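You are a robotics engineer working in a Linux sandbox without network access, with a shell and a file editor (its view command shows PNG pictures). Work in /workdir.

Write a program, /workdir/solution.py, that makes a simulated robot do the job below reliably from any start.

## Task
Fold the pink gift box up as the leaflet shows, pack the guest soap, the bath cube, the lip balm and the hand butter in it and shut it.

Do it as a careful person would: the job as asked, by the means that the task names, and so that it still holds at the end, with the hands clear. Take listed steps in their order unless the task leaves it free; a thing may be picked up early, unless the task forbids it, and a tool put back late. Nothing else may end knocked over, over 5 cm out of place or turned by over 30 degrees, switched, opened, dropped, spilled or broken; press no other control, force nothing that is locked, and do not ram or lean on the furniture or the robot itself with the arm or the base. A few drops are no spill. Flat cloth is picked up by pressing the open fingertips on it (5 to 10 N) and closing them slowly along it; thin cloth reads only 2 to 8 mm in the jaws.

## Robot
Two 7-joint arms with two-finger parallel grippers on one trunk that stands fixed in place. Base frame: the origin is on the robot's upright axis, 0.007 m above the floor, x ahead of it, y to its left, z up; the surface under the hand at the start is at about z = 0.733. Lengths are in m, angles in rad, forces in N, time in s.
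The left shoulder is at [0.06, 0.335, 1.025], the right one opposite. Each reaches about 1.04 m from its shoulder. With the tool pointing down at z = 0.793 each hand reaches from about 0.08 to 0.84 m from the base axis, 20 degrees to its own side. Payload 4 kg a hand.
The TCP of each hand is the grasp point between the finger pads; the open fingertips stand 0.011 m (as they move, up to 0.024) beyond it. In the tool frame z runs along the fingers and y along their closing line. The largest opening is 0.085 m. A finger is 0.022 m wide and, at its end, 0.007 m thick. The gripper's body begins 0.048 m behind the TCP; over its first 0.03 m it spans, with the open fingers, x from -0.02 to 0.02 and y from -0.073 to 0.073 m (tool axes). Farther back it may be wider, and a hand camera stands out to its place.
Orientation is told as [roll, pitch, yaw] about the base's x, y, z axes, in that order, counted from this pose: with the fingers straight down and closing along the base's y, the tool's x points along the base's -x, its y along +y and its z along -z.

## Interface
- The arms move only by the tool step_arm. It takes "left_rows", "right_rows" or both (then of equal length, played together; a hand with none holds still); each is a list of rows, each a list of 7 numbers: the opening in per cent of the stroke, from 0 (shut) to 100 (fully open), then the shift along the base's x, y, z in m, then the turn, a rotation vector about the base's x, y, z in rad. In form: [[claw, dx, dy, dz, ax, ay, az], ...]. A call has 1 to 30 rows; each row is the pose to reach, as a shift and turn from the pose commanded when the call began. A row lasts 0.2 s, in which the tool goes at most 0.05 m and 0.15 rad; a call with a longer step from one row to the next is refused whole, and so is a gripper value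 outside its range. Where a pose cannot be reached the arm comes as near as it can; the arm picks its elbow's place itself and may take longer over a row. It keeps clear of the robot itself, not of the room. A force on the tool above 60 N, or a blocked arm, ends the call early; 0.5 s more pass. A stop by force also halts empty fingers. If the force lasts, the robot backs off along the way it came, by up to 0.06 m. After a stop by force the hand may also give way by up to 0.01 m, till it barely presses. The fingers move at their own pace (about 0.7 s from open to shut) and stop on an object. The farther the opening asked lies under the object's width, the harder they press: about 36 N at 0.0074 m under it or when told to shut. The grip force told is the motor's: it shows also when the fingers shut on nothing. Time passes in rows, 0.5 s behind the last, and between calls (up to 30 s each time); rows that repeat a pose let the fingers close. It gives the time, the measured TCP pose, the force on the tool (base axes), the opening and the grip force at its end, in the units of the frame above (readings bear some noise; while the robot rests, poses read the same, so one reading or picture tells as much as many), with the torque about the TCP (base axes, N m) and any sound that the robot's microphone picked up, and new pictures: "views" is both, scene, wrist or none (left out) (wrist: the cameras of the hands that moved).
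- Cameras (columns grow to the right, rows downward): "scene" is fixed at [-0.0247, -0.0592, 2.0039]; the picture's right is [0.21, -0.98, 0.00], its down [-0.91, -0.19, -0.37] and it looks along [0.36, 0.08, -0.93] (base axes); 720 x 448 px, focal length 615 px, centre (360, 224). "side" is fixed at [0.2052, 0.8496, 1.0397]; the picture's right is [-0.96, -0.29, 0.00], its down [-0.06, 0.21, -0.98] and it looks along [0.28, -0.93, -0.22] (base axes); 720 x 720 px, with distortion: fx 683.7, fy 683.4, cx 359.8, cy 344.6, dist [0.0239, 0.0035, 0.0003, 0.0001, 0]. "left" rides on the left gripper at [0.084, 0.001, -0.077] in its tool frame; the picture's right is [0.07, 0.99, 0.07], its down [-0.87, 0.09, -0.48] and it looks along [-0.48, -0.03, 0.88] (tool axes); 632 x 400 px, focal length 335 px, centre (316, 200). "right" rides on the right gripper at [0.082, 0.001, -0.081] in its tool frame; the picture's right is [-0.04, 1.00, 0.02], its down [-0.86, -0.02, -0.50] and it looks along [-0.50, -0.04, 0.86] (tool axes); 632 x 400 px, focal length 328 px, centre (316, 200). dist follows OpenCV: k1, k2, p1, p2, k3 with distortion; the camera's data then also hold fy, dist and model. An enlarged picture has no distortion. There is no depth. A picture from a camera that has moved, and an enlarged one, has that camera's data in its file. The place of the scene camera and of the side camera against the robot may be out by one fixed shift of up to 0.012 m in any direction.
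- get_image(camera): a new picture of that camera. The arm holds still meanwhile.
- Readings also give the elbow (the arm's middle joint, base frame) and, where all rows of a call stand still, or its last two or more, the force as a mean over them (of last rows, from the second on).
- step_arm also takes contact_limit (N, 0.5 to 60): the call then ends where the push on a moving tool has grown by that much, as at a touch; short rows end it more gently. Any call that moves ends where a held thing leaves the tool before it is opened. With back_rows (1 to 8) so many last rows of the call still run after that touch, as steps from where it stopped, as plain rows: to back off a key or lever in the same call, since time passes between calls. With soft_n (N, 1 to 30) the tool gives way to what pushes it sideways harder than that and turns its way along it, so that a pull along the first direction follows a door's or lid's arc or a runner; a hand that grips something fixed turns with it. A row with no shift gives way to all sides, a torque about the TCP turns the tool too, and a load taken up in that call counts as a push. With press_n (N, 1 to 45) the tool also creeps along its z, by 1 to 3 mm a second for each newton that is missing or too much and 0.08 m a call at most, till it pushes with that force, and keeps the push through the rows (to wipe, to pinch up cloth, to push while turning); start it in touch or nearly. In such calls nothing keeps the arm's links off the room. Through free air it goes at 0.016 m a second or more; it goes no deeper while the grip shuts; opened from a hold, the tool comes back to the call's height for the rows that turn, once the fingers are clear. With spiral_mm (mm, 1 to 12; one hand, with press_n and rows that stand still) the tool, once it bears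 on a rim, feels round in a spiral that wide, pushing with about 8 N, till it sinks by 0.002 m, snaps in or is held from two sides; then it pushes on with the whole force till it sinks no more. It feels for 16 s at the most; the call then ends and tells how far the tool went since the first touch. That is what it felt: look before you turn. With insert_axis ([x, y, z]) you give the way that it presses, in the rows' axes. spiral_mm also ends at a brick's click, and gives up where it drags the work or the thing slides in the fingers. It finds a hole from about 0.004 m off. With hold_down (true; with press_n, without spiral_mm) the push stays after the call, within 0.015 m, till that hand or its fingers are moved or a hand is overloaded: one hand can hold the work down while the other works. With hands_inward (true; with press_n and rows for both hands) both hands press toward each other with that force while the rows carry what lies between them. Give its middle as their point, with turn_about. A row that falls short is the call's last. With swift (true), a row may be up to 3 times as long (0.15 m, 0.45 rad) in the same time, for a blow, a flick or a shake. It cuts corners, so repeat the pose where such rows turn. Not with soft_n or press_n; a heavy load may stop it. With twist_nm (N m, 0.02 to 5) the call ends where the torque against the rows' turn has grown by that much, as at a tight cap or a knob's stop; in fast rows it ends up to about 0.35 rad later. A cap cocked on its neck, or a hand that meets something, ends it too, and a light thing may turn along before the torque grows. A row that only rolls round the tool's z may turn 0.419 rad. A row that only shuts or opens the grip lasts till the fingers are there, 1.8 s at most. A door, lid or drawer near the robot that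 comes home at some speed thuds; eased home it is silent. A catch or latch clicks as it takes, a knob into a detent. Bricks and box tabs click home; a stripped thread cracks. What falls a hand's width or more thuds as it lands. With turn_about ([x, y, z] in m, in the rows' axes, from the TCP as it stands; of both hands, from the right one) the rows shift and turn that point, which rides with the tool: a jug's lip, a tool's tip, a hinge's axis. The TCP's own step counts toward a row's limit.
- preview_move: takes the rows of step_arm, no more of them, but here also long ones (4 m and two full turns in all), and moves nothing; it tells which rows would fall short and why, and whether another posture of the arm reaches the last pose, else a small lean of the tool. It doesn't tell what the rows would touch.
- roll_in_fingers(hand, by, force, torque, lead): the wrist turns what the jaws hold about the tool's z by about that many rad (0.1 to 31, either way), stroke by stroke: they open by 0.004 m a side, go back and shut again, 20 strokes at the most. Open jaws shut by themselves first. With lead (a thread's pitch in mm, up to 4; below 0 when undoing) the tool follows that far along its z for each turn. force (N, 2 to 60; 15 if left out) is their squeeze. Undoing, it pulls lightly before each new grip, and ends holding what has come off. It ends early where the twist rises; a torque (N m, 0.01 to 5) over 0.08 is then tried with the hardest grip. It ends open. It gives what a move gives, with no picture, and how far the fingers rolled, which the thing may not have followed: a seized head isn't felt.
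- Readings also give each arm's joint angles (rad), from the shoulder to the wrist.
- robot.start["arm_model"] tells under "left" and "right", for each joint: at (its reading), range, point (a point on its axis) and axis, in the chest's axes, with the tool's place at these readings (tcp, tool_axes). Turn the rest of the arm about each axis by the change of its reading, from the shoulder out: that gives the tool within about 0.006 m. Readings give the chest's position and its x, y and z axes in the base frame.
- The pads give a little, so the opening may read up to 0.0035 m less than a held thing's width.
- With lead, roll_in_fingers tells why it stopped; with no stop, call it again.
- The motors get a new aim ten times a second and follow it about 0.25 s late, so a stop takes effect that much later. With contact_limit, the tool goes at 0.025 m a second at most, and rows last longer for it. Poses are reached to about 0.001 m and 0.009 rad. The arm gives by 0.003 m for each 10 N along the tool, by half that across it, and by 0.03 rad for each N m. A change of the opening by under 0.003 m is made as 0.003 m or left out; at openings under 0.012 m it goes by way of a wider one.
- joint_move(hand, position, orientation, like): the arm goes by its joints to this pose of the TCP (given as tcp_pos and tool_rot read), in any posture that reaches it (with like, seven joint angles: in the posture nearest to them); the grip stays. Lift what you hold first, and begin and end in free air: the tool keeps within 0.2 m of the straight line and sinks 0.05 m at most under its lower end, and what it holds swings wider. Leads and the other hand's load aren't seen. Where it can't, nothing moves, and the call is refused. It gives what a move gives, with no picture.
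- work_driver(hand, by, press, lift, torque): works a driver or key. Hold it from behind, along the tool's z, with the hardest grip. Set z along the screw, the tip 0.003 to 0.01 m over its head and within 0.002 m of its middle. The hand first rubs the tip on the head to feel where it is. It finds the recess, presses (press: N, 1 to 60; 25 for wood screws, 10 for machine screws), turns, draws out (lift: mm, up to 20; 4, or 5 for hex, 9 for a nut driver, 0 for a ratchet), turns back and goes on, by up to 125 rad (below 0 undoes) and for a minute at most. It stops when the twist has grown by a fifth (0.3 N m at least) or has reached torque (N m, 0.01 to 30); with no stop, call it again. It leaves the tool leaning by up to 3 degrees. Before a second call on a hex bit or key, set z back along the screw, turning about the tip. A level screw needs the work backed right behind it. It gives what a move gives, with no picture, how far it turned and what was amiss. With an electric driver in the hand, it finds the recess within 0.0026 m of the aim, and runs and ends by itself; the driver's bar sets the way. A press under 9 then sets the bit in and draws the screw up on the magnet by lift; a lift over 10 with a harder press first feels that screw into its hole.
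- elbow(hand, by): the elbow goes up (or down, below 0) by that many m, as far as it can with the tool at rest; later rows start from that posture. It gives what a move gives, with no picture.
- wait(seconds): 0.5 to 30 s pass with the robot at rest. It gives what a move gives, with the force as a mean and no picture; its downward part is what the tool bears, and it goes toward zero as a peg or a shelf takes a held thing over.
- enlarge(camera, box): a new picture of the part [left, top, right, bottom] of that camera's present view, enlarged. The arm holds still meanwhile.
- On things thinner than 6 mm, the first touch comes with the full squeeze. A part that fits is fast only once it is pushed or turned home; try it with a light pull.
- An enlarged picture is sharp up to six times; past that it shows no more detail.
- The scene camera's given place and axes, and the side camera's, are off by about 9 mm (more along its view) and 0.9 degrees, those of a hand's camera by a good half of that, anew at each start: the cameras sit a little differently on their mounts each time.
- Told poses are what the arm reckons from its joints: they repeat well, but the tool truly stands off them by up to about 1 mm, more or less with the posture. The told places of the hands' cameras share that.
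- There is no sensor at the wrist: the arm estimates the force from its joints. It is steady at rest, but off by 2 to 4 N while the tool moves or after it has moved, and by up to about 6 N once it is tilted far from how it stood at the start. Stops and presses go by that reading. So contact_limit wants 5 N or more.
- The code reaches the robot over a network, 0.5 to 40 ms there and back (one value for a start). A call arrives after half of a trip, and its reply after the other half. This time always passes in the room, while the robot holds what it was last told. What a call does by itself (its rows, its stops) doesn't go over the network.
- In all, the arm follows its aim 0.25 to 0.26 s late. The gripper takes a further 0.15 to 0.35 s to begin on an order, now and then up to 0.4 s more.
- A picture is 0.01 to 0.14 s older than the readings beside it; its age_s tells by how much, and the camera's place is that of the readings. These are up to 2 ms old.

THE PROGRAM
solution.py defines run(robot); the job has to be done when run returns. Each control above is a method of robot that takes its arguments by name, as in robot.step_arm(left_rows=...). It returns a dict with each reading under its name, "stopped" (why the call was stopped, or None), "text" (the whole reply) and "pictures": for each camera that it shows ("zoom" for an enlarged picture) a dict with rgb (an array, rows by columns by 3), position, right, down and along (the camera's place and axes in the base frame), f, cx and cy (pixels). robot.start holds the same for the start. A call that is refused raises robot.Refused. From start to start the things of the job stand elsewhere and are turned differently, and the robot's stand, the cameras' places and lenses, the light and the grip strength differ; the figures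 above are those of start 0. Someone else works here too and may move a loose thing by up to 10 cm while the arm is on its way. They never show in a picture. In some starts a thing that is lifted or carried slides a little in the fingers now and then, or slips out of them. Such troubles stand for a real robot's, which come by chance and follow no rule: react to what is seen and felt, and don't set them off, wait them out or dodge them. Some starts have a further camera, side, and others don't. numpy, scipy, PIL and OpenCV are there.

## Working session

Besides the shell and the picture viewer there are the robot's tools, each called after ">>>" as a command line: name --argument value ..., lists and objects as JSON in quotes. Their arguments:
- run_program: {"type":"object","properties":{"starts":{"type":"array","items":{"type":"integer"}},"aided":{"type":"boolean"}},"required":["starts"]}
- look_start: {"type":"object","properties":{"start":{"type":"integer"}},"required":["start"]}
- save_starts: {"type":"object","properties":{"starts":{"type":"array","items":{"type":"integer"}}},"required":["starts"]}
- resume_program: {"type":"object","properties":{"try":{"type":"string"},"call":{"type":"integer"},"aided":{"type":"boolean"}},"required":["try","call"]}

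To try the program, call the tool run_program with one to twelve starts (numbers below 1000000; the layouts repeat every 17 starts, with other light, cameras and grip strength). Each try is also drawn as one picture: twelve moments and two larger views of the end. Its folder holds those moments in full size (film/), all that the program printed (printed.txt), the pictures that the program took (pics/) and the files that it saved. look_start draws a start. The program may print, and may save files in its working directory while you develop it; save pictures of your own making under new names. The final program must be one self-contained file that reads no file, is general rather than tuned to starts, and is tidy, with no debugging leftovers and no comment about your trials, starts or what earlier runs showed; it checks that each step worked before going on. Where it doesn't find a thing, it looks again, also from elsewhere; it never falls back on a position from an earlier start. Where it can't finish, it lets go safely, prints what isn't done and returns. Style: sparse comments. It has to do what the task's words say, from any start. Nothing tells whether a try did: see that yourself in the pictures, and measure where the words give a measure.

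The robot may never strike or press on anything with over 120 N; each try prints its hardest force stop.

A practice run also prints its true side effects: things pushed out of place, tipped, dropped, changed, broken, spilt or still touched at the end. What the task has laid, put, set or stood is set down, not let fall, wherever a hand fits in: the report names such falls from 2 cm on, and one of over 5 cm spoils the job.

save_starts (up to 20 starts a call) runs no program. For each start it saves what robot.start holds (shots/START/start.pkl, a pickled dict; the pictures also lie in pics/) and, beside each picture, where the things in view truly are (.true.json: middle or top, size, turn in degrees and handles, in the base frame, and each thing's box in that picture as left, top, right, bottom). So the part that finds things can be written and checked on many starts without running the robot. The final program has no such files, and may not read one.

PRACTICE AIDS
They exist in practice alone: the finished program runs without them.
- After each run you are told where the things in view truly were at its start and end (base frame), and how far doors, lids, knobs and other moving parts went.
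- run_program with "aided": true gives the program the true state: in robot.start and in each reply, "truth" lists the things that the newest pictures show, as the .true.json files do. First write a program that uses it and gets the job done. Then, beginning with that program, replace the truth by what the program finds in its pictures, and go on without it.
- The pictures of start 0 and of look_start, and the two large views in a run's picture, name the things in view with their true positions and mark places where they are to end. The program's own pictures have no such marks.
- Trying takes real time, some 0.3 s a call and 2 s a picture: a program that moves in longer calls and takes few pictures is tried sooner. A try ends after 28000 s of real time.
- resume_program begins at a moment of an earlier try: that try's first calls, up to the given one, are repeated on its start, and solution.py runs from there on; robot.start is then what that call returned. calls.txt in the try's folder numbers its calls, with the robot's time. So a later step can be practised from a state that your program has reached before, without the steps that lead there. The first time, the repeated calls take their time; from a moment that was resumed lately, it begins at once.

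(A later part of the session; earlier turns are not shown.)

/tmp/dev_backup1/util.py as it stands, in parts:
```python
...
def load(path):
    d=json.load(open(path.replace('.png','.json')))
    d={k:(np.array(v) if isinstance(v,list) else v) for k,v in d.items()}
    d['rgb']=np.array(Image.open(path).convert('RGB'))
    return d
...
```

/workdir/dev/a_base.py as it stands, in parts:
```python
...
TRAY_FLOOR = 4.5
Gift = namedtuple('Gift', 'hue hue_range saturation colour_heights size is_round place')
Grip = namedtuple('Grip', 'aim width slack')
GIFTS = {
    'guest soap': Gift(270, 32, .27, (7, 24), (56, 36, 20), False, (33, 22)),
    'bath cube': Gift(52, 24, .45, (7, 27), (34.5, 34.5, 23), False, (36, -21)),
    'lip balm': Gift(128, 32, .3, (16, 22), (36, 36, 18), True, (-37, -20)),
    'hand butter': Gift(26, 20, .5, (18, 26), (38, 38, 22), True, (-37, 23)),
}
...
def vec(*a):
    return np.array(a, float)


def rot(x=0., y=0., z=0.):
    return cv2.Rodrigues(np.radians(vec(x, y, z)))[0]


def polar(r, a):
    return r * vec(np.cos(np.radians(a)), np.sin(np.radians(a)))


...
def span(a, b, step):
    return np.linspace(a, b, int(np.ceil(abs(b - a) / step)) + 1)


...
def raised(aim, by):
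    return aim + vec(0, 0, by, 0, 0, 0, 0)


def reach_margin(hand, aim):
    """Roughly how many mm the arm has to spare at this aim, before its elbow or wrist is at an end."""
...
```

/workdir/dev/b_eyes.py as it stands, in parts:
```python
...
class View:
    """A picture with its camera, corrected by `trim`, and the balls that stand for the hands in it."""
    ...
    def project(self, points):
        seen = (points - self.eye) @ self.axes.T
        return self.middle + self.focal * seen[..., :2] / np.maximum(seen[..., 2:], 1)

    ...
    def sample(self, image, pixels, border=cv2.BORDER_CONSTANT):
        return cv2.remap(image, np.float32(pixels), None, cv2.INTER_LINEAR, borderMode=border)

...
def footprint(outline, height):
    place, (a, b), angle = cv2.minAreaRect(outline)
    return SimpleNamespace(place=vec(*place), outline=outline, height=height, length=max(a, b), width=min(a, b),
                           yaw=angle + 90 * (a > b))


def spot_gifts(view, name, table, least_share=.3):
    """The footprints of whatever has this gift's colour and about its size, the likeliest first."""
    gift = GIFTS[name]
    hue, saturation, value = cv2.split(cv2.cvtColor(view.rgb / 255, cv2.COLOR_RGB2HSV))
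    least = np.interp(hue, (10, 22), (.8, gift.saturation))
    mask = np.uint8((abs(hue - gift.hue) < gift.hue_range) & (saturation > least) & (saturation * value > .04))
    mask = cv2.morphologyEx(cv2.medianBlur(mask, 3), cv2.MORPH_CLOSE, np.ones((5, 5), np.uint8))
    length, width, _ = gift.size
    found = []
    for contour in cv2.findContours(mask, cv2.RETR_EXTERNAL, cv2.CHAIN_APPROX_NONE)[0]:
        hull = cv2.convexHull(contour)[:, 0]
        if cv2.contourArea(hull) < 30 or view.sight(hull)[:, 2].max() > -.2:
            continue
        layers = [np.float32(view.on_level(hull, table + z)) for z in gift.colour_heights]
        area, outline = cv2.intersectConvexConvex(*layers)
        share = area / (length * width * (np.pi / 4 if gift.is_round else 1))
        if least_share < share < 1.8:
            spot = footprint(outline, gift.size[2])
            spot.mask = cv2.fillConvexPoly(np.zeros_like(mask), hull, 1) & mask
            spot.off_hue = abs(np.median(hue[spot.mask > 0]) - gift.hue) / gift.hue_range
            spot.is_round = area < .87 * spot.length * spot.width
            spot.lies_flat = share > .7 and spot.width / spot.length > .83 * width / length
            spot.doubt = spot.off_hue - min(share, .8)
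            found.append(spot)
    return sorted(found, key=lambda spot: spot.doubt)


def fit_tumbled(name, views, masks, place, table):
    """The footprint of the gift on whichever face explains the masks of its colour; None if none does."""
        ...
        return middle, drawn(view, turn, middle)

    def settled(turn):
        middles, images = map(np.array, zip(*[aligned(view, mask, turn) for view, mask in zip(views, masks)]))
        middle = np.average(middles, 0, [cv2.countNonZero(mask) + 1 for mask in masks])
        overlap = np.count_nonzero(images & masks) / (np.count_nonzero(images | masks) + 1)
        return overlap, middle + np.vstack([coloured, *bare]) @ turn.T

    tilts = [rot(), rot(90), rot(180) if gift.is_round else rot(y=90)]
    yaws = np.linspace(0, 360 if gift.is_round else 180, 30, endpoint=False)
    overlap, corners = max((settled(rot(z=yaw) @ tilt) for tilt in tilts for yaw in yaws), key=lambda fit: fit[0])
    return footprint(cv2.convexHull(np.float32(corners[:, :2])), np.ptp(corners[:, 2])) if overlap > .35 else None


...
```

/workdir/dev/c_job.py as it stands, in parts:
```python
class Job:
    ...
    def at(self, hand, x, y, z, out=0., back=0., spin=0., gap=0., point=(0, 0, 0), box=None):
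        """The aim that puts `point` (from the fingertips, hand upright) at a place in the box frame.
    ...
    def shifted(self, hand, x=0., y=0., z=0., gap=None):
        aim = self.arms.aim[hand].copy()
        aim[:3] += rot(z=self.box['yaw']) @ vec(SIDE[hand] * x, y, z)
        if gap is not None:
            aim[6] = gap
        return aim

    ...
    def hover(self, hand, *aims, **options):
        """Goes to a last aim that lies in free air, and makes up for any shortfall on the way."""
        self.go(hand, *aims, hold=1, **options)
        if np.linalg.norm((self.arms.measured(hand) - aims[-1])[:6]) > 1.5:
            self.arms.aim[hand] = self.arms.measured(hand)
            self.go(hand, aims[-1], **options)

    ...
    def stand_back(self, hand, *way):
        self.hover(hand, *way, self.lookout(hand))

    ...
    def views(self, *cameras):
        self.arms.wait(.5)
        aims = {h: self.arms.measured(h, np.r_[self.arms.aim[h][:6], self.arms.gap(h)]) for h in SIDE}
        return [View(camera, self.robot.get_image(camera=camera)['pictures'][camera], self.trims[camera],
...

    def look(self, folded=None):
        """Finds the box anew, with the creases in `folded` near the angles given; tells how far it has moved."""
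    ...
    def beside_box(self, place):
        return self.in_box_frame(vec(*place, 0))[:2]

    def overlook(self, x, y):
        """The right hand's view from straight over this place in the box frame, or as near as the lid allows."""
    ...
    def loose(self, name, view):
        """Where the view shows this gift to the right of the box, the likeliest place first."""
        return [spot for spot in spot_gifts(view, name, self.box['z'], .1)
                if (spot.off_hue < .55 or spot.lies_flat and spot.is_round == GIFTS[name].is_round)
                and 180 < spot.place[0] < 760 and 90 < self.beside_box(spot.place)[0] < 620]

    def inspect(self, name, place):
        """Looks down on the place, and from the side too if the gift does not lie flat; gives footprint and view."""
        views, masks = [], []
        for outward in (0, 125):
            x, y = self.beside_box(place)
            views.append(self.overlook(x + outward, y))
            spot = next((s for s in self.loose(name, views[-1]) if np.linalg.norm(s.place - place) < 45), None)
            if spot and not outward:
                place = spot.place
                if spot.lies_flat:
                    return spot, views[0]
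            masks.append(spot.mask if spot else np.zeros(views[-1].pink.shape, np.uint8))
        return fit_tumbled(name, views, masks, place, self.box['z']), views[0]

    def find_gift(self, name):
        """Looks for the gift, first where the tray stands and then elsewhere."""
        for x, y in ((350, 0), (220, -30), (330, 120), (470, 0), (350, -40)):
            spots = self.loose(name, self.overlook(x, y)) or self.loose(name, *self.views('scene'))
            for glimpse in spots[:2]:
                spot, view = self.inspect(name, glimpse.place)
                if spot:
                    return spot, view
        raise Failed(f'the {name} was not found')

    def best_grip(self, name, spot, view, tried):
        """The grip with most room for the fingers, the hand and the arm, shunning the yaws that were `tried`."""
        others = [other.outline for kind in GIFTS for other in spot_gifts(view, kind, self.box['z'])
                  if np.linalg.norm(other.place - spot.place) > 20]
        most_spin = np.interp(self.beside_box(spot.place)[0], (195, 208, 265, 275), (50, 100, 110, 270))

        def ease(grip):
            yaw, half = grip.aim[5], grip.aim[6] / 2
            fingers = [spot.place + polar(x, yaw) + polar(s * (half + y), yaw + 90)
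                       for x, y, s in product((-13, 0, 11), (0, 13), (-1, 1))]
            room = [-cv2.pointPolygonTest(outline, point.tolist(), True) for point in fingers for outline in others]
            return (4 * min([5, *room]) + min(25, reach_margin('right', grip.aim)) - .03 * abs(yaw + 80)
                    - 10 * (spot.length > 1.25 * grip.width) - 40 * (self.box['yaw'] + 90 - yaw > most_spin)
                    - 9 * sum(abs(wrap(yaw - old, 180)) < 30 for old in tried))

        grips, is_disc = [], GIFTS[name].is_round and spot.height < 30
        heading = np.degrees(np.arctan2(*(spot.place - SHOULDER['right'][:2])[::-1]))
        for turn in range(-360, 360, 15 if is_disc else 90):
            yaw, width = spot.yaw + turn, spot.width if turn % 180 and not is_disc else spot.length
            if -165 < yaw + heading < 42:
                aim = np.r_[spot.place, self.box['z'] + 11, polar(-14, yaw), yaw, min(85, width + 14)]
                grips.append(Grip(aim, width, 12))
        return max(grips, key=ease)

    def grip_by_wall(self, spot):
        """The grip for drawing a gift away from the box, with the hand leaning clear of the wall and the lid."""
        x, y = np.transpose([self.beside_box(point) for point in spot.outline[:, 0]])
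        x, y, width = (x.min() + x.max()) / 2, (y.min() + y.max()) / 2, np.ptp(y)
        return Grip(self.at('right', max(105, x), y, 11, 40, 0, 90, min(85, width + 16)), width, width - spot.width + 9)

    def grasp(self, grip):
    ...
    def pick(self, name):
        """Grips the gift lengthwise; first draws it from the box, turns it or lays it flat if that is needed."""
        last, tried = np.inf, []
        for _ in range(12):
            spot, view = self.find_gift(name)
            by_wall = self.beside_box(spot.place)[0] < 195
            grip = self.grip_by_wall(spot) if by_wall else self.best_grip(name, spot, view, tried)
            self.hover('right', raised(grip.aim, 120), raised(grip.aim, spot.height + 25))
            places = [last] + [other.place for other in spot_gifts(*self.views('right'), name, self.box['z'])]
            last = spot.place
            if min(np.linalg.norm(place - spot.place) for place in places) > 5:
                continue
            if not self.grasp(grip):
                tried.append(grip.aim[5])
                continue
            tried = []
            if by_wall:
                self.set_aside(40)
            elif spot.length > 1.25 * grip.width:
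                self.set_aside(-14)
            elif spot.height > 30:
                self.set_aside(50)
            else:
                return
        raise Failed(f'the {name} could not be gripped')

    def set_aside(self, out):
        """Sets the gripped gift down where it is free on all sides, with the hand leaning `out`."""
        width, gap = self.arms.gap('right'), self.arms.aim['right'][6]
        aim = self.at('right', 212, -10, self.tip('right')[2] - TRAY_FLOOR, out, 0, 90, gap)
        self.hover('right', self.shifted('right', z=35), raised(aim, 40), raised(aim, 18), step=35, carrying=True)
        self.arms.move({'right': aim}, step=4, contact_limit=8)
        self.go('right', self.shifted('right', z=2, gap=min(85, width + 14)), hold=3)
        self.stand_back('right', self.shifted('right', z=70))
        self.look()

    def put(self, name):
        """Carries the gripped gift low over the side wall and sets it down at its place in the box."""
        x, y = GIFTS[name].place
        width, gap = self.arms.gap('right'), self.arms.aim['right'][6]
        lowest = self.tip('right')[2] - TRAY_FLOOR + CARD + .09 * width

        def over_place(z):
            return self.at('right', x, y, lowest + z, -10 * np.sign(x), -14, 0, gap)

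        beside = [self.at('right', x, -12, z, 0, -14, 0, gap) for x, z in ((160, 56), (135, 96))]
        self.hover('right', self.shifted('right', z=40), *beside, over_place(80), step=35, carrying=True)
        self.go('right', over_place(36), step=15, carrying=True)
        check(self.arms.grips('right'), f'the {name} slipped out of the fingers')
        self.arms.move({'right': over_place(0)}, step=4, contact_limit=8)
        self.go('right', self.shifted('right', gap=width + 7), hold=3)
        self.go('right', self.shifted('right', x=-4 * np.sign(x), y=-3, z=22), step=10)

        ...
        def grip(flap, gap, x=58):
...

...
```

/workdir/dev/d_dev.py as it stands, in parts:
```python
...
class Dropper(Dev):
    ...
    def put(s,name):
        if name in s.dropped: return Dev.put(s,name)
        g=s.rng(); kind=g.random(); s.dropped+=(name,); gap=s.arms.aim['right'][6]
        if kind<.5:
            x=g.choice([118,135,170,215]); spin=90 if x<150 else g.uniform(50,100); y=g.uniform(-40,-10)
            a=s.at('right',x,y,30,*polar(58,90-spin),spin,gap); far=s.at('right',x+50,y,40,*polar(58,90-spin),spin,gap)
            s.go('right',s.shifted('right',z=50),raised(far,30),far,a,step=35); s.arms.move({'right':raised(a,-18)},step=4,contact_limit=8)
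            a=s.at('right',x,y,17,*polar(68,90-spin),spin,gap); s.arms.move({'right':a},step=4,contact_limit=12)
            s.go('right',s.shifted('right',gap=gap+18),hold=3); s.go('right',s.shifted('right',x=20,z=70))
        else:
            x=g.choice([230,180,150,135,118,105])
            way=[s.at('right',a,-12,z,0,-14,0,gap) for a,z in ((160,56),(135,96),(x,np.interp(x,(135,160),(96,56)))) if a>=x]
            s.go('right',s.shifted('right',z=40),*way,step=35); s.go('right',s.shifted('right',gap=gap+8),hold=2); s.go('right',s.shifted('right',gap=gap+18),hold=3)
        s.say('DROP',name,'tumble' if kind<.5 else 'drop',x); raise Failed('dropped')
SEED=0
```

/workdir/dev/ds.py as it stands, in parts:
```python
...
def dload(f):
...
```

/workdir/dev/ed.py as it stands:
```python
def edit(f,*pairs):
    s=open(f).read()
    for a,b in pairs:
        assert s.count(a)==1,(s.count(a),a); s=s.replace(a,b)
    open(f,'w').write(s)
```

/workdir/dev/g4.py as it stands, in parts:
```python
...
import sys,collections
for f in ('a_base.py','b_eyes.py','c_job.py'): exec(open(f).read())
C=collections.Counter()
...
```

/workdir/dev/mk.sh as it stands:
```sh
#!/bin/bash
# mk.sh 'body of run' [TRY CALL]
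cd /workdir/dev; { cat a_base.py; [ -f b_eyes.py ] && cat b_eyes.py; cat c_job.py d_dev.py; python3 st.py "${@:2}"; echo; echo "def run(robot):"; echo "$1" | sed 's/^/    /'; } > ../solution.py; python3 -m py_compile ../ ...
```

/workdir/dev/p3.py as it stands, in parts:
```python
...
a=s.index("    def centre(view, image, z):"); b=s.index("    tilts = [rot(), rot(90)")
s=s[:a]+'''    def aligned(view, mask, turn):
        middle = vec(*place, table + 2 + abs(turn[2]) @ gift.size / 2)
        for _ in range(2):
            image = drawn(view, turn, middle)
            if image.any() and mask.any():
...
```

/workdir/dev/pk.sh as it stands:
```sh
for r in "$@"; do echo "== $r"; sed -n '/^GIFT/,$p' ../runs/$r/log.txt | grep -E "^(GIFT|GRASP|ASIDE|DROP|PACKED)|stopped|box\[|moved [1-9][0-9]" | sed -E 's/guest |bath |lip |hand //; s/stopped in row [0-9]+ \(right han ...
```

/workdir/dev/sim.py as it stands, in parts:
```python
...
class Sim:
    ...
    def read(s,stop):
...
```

View /tmp/m.png

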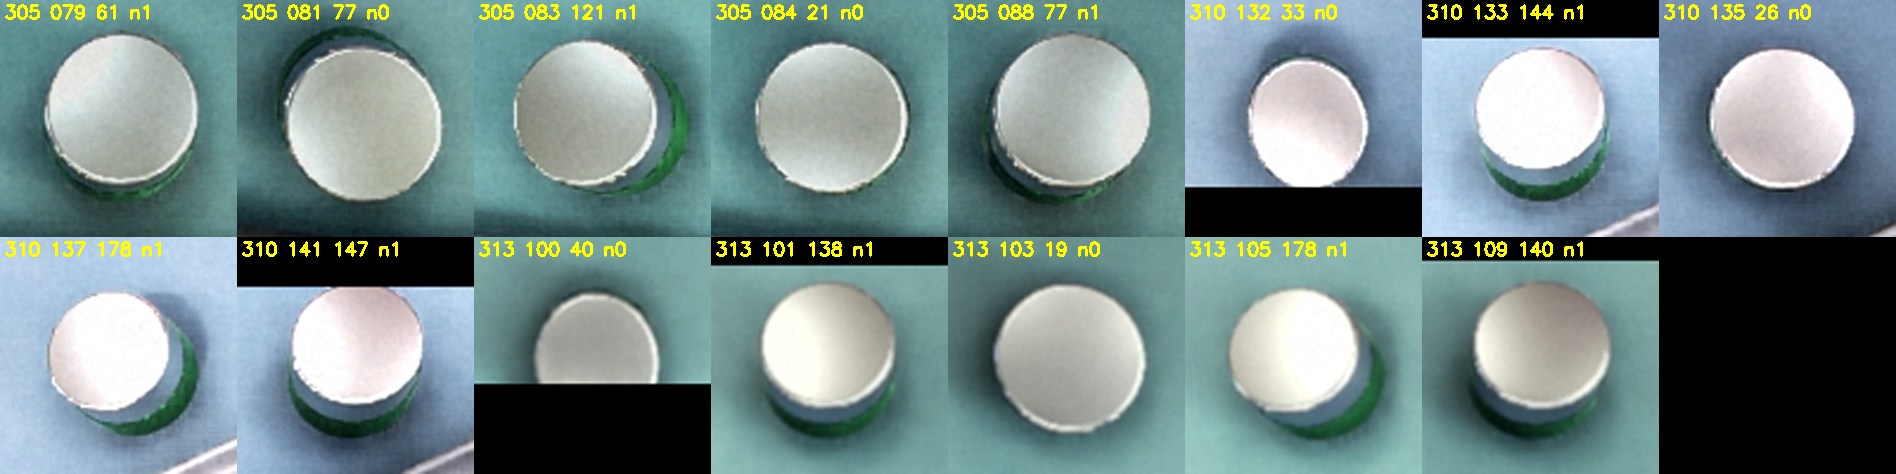

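```bash
cd /workdir/dev; cat > p4.py <<'E'
from ed import edit
edit('a_base.py',("'hue hue_range saturation","'hue hue_range sure_range saturation"),
("Gift(270, 32, ","Gift(270, 32, 32, "),("Gift(52, 24, ","Gift(52, 24, 13, "),("Gift(128, 32, ","Gift(128, 32, 28, "),("Gift(26, 20, ","Gift(26, 20, 11, "),
("'aim width slack'","'approach aim width slack'"))
edit('b_eyes.py',("gift.hue) / gift.hue_range\n","gift.hue)\n"),("spot.doubt = spot.off_hue - min","spot.doubt = spot.off_hue / gift.hue_range - min"))
edit('c_job.py',
("""        return [spot for spot in spot_gifts(view, name, self.box['z'], .1)
                if (spot.off_hue < .55 or spot.lies_flat and spot.is_round == GIFTS[name].is_round)
""","""        gift = GIFTS[name]
        return [spot for spot in spot_gifts(view, name, self.box['z'], .04)
                if (spot.off_hue < gift.sure_range or spot.lies_flat and spot.is_round == gift.is_round)
"""),
("""        for outward in (0, 125):
            x, y = self.beside_box(place)
            views.append(self.overlook(x + outward, y))
""","""        for aside in (0, 110):
            x, y = self.beside_box(place)
            views.append(self.overlook(x + aside, y + (aside if y < 30 else -aside)))
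"""),("if spot and not outward:","if spot and not aside:"),
("""        most_spin = np.interp(self.beside_box(spot.place)[0], (195, 208, 265, 275), (50, 100, 110, 270))
""","""        packing_yaw = self.box['yaw'] + 90
"""),
("""            return (4 * min([5, *room]) + min(25, reach_margin('right', grip.aim)) - .03 * abs(yaw + 80)
                    - 10 * (spot.length > 1.25 * grip.width) - 40 * (self.box['yaw'] + 90 - yaw > most_spin)
""","""            camera_way = [self.beside_box(spot.place - polar(100, a)) for a in span(yaw, packing_yaw, 10)]
            hits_box = any(x < (160 if y > 10 else 107) for x, y in camera_way)
            return (4 * min([5, *room]) + min(25, reach_margin('right', grip.aim)) - .03 * abs(yaw + 80)
                    - 10 * (spot.length > 1.25 * grip.width) - 60 * hits_box
"""),
("            if -165 < yaw + heading < 42:","            if -165 - heading < yaw < max(42 - heading, packing_yaw + 12):"),
("grips.append(Grip(aim, width, 12))","grips.append(Grip(raised(aim, 120), aim, width, 12))"),
("""        return Grip(self.at('right', max(105, x), y, 11, 40, 0, 90, min(85, width + 16)), width, width - spot.width + 9)
""","""        way = [self.at('right', max(least, x), y, z, 50, 0, 90, min(85, width + 16))
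               for least, z in ((190, 110), (105, 11.5))]
        return Grip(*way, width, width - spot.width + 9)
"""),
("self.hover('right', raised(grip.aim, 120), raised","self.hover('right', grip.approach, raised"),
("""            if not self.grasp(grip):
                tried.append(grip.aim[5])
                continue
            tried = []
            if by_wall:
                self.set_aside(40)
            elif spot.length > 1.25 * grip.width:
                self.set_aside(-14)
            elif spot.height > 30:
                self.set_aside(50)
            else:
                return
""","""            crosswise = not by_wall and spot.length > 1.25 * grip.width
            if not self.grasp(grip):
                tried.append(grip.aim[5])
                self.stand_back('right', raised(grip.aim, 45), grip.approach)
            elif by_wall or crosswise or spot.height > 30:
                tried = []
                self.set_aside(-14 if crosswise else 50)
            else:
                return
            self.look()
"""),
("""        self.stand_back('right', self.shifted('right', z=70))
        self.look()

    def put""","""        self.stand_back('right', self.shifted('right', z=70))

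    def put"""),
("""        self.hover('right', self.shifted('right', z=40), *beside, over_place(80), step=35, carrying=True)
""","""        lifted = self.shifted('right', z=40)
        turning = (lifted + beside[0]) / 2
        turning[:2] = self.at('right', max(212, self.beside_box(turning[:2])[0]), -12, 0)[:2]
        self.hover('right', lifted, turning, *beside, over_place(80), step=35, carrying=True)
"""),
("for x, y in ((350, 0), (220, -30), (330, 120), (470, 0), (350, -40)):","for x, y in ((350, 0), (220, -30), (330, 120), (470, 0), (220, 100), (350, -70)):"))
E
python3 p4.py; awk 'length>120{print FILENAME": "FNR}' a_base.py b_eyes.py c_job.py
cat > g7.py <<'E'
from ds import *
import sys
for f in ('a_base.py','b_eyes.py','c_job.py'): exec(open(f).read().replace("    return footprint(cv2.convexHull(np.f","    print('IoU %.2f'%overlap,end=' ')\n    return footprint(cv2.convexHull(np.f"))
for r,n,ds in (('305','lip balm',(84,83)),('310','lip balm',(135,137)),('313','lip balm',(103,105)),('313','lip balm',(103,101)),('313','lip balm',(88,89)),('313','lip balm',(93,94)),('310','lip balm',(120,121)),('310','lip balm',(125,126)),('313','bath cube',(65,66)),('312','guest soap',(41,42))):
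    D=[dload(f'../runs/050_start{r}/d{k:03d}.pkl') for k in ds]; V=[View('right',d['P']['right'],d['trims']['right'],np.zeros((1,4))) for d in D]; d=D[0]; c=vec(*d['T'][n]['centre'])*1000
    j=Job.__new__(Job); j.box=d['box']; S=[j.loose(n,v)[:1] for v in V]
    s=fit_tumbled(n,V,[a[0].mask if a else np.zeros((400,632),np.uint8) for a in S],sum(S,[])[0].place,d['box']['z']); print(r,n,s and ((s.place-c[:2]).round(1),round(s.height)))
E
python3 g7.py; python3 g4.py | grep -E "^\(" | grep -v ", 0) "; ./pk.sh 050_start311 | grep -E "GIFT|DROP"
```

```text
IoU 0.41 305 lip balm (array([ 3.5, -1.1]), 18)
IoU 0.36 310 lip balm (array([ 3. , -3.7]), 18)
IoU 0.36 313 lip balm (array([ 4.7, -3.7]), 18)
IoU 0.14 313 lip balm None
IoU 0.84 313 lip balm (array([-0.4, -0.1]), 35)
IoU 0.87 313 lip balm (array([-1.2, -0.9]), 35)
IoU 0.81 310 lip balm (array([-0.6, -2.2]), 35)
IoU 0.83 310 lip balm (array([10.1, -2.1]), 35)
IoU 0.91 313 bath cube (array([-0.7, -1.1]), 34)
IoU 0.91 312 guest soap (array([ 0.1, -1. ]), 36)
('right', 'bath cube', 'in', '[]', 1) 2
('right', 'bath cube', 'out', '[0]', 1) 8
('right', 'guest soap', 'out', '[]', 1) 5
('right', 'hand butter', 'out', '[0]', 1) 48
('right', 'hand butter', 'out', '[0]', 2) 1
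('right', 'hand butter', 'out', '[1]', 1) 3
('right', 'hand butter', 'out', '[1]', 2) 1
('right', 'hand butter', 'out', '[]', 1) 6
('right', 'hand butter', 'out', '[]', 3) 1
('right', 'hand butter', 'out', '[]', 5) 1
('right', 'lip balm', 'out', '[]', 1) 3
('scene', 'bath cube', 'in', '[]', 1) 7
('scene', 'bath cube', 'in', '[]', 2) 1
('scene', 'bath cube', 'out', '[0]', 1) 5
('scene', 'bath cube', 'out', '[0]', 2) 1
('scene', 'guest soap', 'out', '[]', 1) 5
('scene', 'hand butter', 'out', '[0]', 1) 11
('scene', 'hand butter', 'out', '[0]', 2) 13
('scene', 'hand butter', 'out', '[0]', 3) 3
('scene', 'hand butter', 'out', '[0]', 4) 1
('scene', 'hand butter', 'out', '[1]', 2) 2
('scene', 'hand butter', 'out', '[1]', 3) 1
('scene', 'hand butter', 'out', '[2]', 2) 1
('scene', 'hand butter', 'out', '[]', 1) 1
GIFT d33 soap [410 8] 62x40x20 flat err [-0 -0] z14 tilt 0
DROP soap drop 150
GIFT d41 soap [148 -9] 61x39x20 flat err [-1 -1] z10 tilt 0
GIFT d45 soap [213 -10] 60x39x20 flat err [-1 2] z10 tilt 0
GIFT d48 soap [213 -10] 60x39x20 flat err [-1 1] z10 tilt 0
GIFT d55 cube [495 -96] 35x34x23 FIT err [0 1] z15 tilt 0
DROP cube drop 180
GIFT d63 cube [181 -12] 31x31x23 flat err [-1 -0] z11 tilt 0
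GIFT d68 cube [211 -9] 31x31x23 flat err [-1 0] z11 tilt 0
GIFT d72 cube [210 -9] 31x31x23 flat err [-1 0] z11 tilt 0
GIFT d77 balm [410 -90] 34x33x18 flat err [-0 -1] z14 tilt 0
DROP balm drop 105
GIFT d86 balm [121 9] 36x18x35 FIT err [1 0] z18 tilt 94
GIFT d91 balm [122 10] 36x18x35 FIT err [1 1] z18 tilt 94
GIFT d97 balm [215 -7] 36x18x35 FIT err [-2 -1] z18 tilt 86
GIFT d101 balm [217 -6] 32x32x18 flat err [-1 0] z10 tilt 0
GIFT d107 butter [472 22] 37x37x22 flat err [-1 -0] z16 tilt 0
DROP butter drop 180
GIFT d115 butter [167 -13] 35x35x22 flat err [-1 -0] z12 tilt 0
GIFT d120 butter [211 -10] 35x35x22 flat err [-0 0] z12 tilt 0
```

```bash
cd /workdir/dev; cat > p5.py <<'E'
from ed import edit
edit('b_eyes.py',
("""    tilts = [rot(), rot(90), rot(180) if gift.is_round else rot(y=90)]
    yaws = np.linspace(0, 360 if gift.is_round else 180, 30, endpoint=False)
    overlap, corners = max((settled(rot(z=yaw) @ tilt) for tilt in tilts for yaw in yaws), key=lambda fit: fit[0])
    return footprint(cv2.convexHull(np.float32(corners[:, :2])), np.ptp(corners[:, 2])) if overlap > .35 else None
""",'''    tilts = [rot(), rot(90), rot(-90) if gift.is_round else rot(y=90)]
    overlap, corners = max((settled(rot(z=yaw) @ tilt) for tilt in tilts for yaw in range(0, 180, 6)),
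                           key=lambda fit: fit[0])
    return footprint(cv2.convexHull(np.float32(corners[:, :2])), np.ptp(corners[:, 2])) if overlap > .5 else None


def fit_upturned(name, view, place, table):
    """The footprint of a tin that lies on its lid near this place, by the pale disc of its base; else None."""
    diameter, _, height = GIFTS[name].size
    rim = np.array([(*polar(diameter / 2, a), 0) for a in range(0, 360, 15)])
    middles = vec(*place, table + 2 + height) + list(product(span(-32, 32, 2), span(-32, 32, 2), [0]))
    inside, outside = (view.sample(view.rgb.min(2), view.project(middles[:, None] + r * rim)) for r in (.75, 1.15))
    contrast = np.percentile(inside - outside, 15, axis=1)
    if contrast.max() < 15:
        return None
    middle = middles[contrast > .7 * contrast.max()].mean(0)
    return footprint(np.float32(middle + .97 * rim)[:, None, :2].copy(), height)
'''))
edit('c_job.py',
("""        return fit_tumbled(name, views, masks, place, self.box['z']), views[0]
""","""        spot = fit_tumbled(name, views, masks, place, self.box['z'])
        if not spot and GIFTS[name].is_round:
            spot = fit_upturned(name, views[0], place, self.box['z'])
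        return spot, views[0]
"""))
E
python3 p5.py; awk 'length>120{print FILENAME": "FNR}' a_base.py b_eyes.py c_job.py
cat >> g7.py <<'E'
    s=GIFTS[n].is_round and fit_upturned(n,V[0],sum(S,[])[0].place,d['box']['z']); print('   up',s and (s.place-c[:2]).round(1))
k=0; N=0
for f in sorted(glob.glob('../runs/04[67]*/d*.pkl'))[::2]:
    d=pickle.load(open(f,'rb'))
    if d['fn']!='find_gift' or 'right' not in d['P']: continue
    d=dload(f); v=View('right',d['P']['right'],d['trims']['right'],np.zeros((1,4))); j.box=d['box']
    for o in ((0,0),(-60,0),(60,0),(0,60),(-110,0)):
        N+=1; s=fit_upturned('hand butter',v,v.eye[:2]+o,d['box']['z'])
        if s: k+=1; print(f[8:],s.place.round(),[m for m in GIFTS if np.linalg.norm(vec(*d['T'][m]['centre'][:2])*1000-s.place)<18])
    for s in j.loose('hand butter',v):
        if np.linalg.norm(vec(*d['T']['hand butter']['centre'][:2])*1000-s.place)>25: print('false',f[12:],s.place.round(),j.beside_box(s.place).round(),round(s.length),round(s.width),[m for m in GIFTS if np.linalg.norm(vec(*d['T'][m]['centre'][:2])*1000-s.place)<30])
print(k,N)
E
python3 g7.py
```

```text
IoU 0.12 305 lip balm None
   up [0.8 0.5]
IoU 0.10 310 lip balm None
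   up [ 0.  -0.3]
IoU 0.10 313 lip balm None
   up [-0.6 -0.1]
IoU 0.08 313 lip balm None
   up [-0.6 -0.5]
IoU 0.84 313 lip balm (array([-0.4, -0.1]), 35)
   up None
IoU 0.88 313 lip balm (array([-0.8, -0.7]), 35)
   up None
IoU 0.81 310 lip balm (array([-0.6, -2.2]), 35)
   up None
IoU 0.88 310 lip balm (array([ 9.6, -1.4]), 35)
   up None
IoU 0.91 313 bath cube (array([-0.7, -1.1]), 34)
   up False
IoU 0.91 312 guest soap (array([ 0.1, -1. ]), 36)
   up False
046_start102/d037.pkl [ 320. -150.] []
false start107/d052.pkl [ 205. -164.] [ 311. -266.] 25 23 []
false start107/d052.pkl [ 193. -217.] [ 364. -279.] 17 9 []
false start107/d052.pkl [ 278. -116.] [ 264. -193.] 34 15 []
false start107/d052.pkl [ 278. -228.] [ 376. -194.] 61 4 []
false start107/d052.pkl [ 281. -165.] [ 313. -191.] 51 3 []
false start107/d058.pkl [ 200. -109.] [ 256. -272.] 75 32 []
false start107/d058.pkl [ 281. -152.] [ 300. -191.] 164 6 []
false start107/d058.pkl [ 194. -168.] [ 316. -278.] 14 9 []
false start116/d032.pkl [ 473. -210.] [417.  82.] 23 13 []
false start200/d033.pkl [ 577. -228.] [377. 119.] 54 17 []
false start203/d033.pkl [ 516. -290.] [421.  89.] 30 17 []
false start203/d037.pkl [ 513. -288.] [418.  86.] 35 17 []
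false start203/d045.pkl [ 515. -289.] [419.  88.] 32 17 []
046_start203/d049.pkl [ 312. -207.] []
false start203/d053.pkl [ 511. -287.] [418.  84.] 36 17 []
047_start201/d037.pkl [ 293. -130.] []
047_start201/d037.pkl [ 291. -131.] []
false start207/d032.pkl [ 449. -240.] [433.  98.] 35 20 []
4 250
```

```bash
cd /workdir/dev; python3 - <<'E'
from ed import edit
edit('c_job.py',("        if not spot and GIFTS[name].is_round:","        if not spot and GIFTS[name].is_round and masks[1].any():"))
edit('d_dev.py',("if kind<.5:","if kind<.55:"),("y=g.uniform(-40,-10)","y=g.uniform(-40,-10) if x<200 else g.uniform(0,70)"),("if kind<.5 else","if kind<.55 else"))
E
sed -i 's/|stopped|box\\\[|/|left the|FAILED .*stopped|box\\[|/' pk.sh; ./mk.sh 'Dropper(robot).run()'
```

```text
(no output)
```

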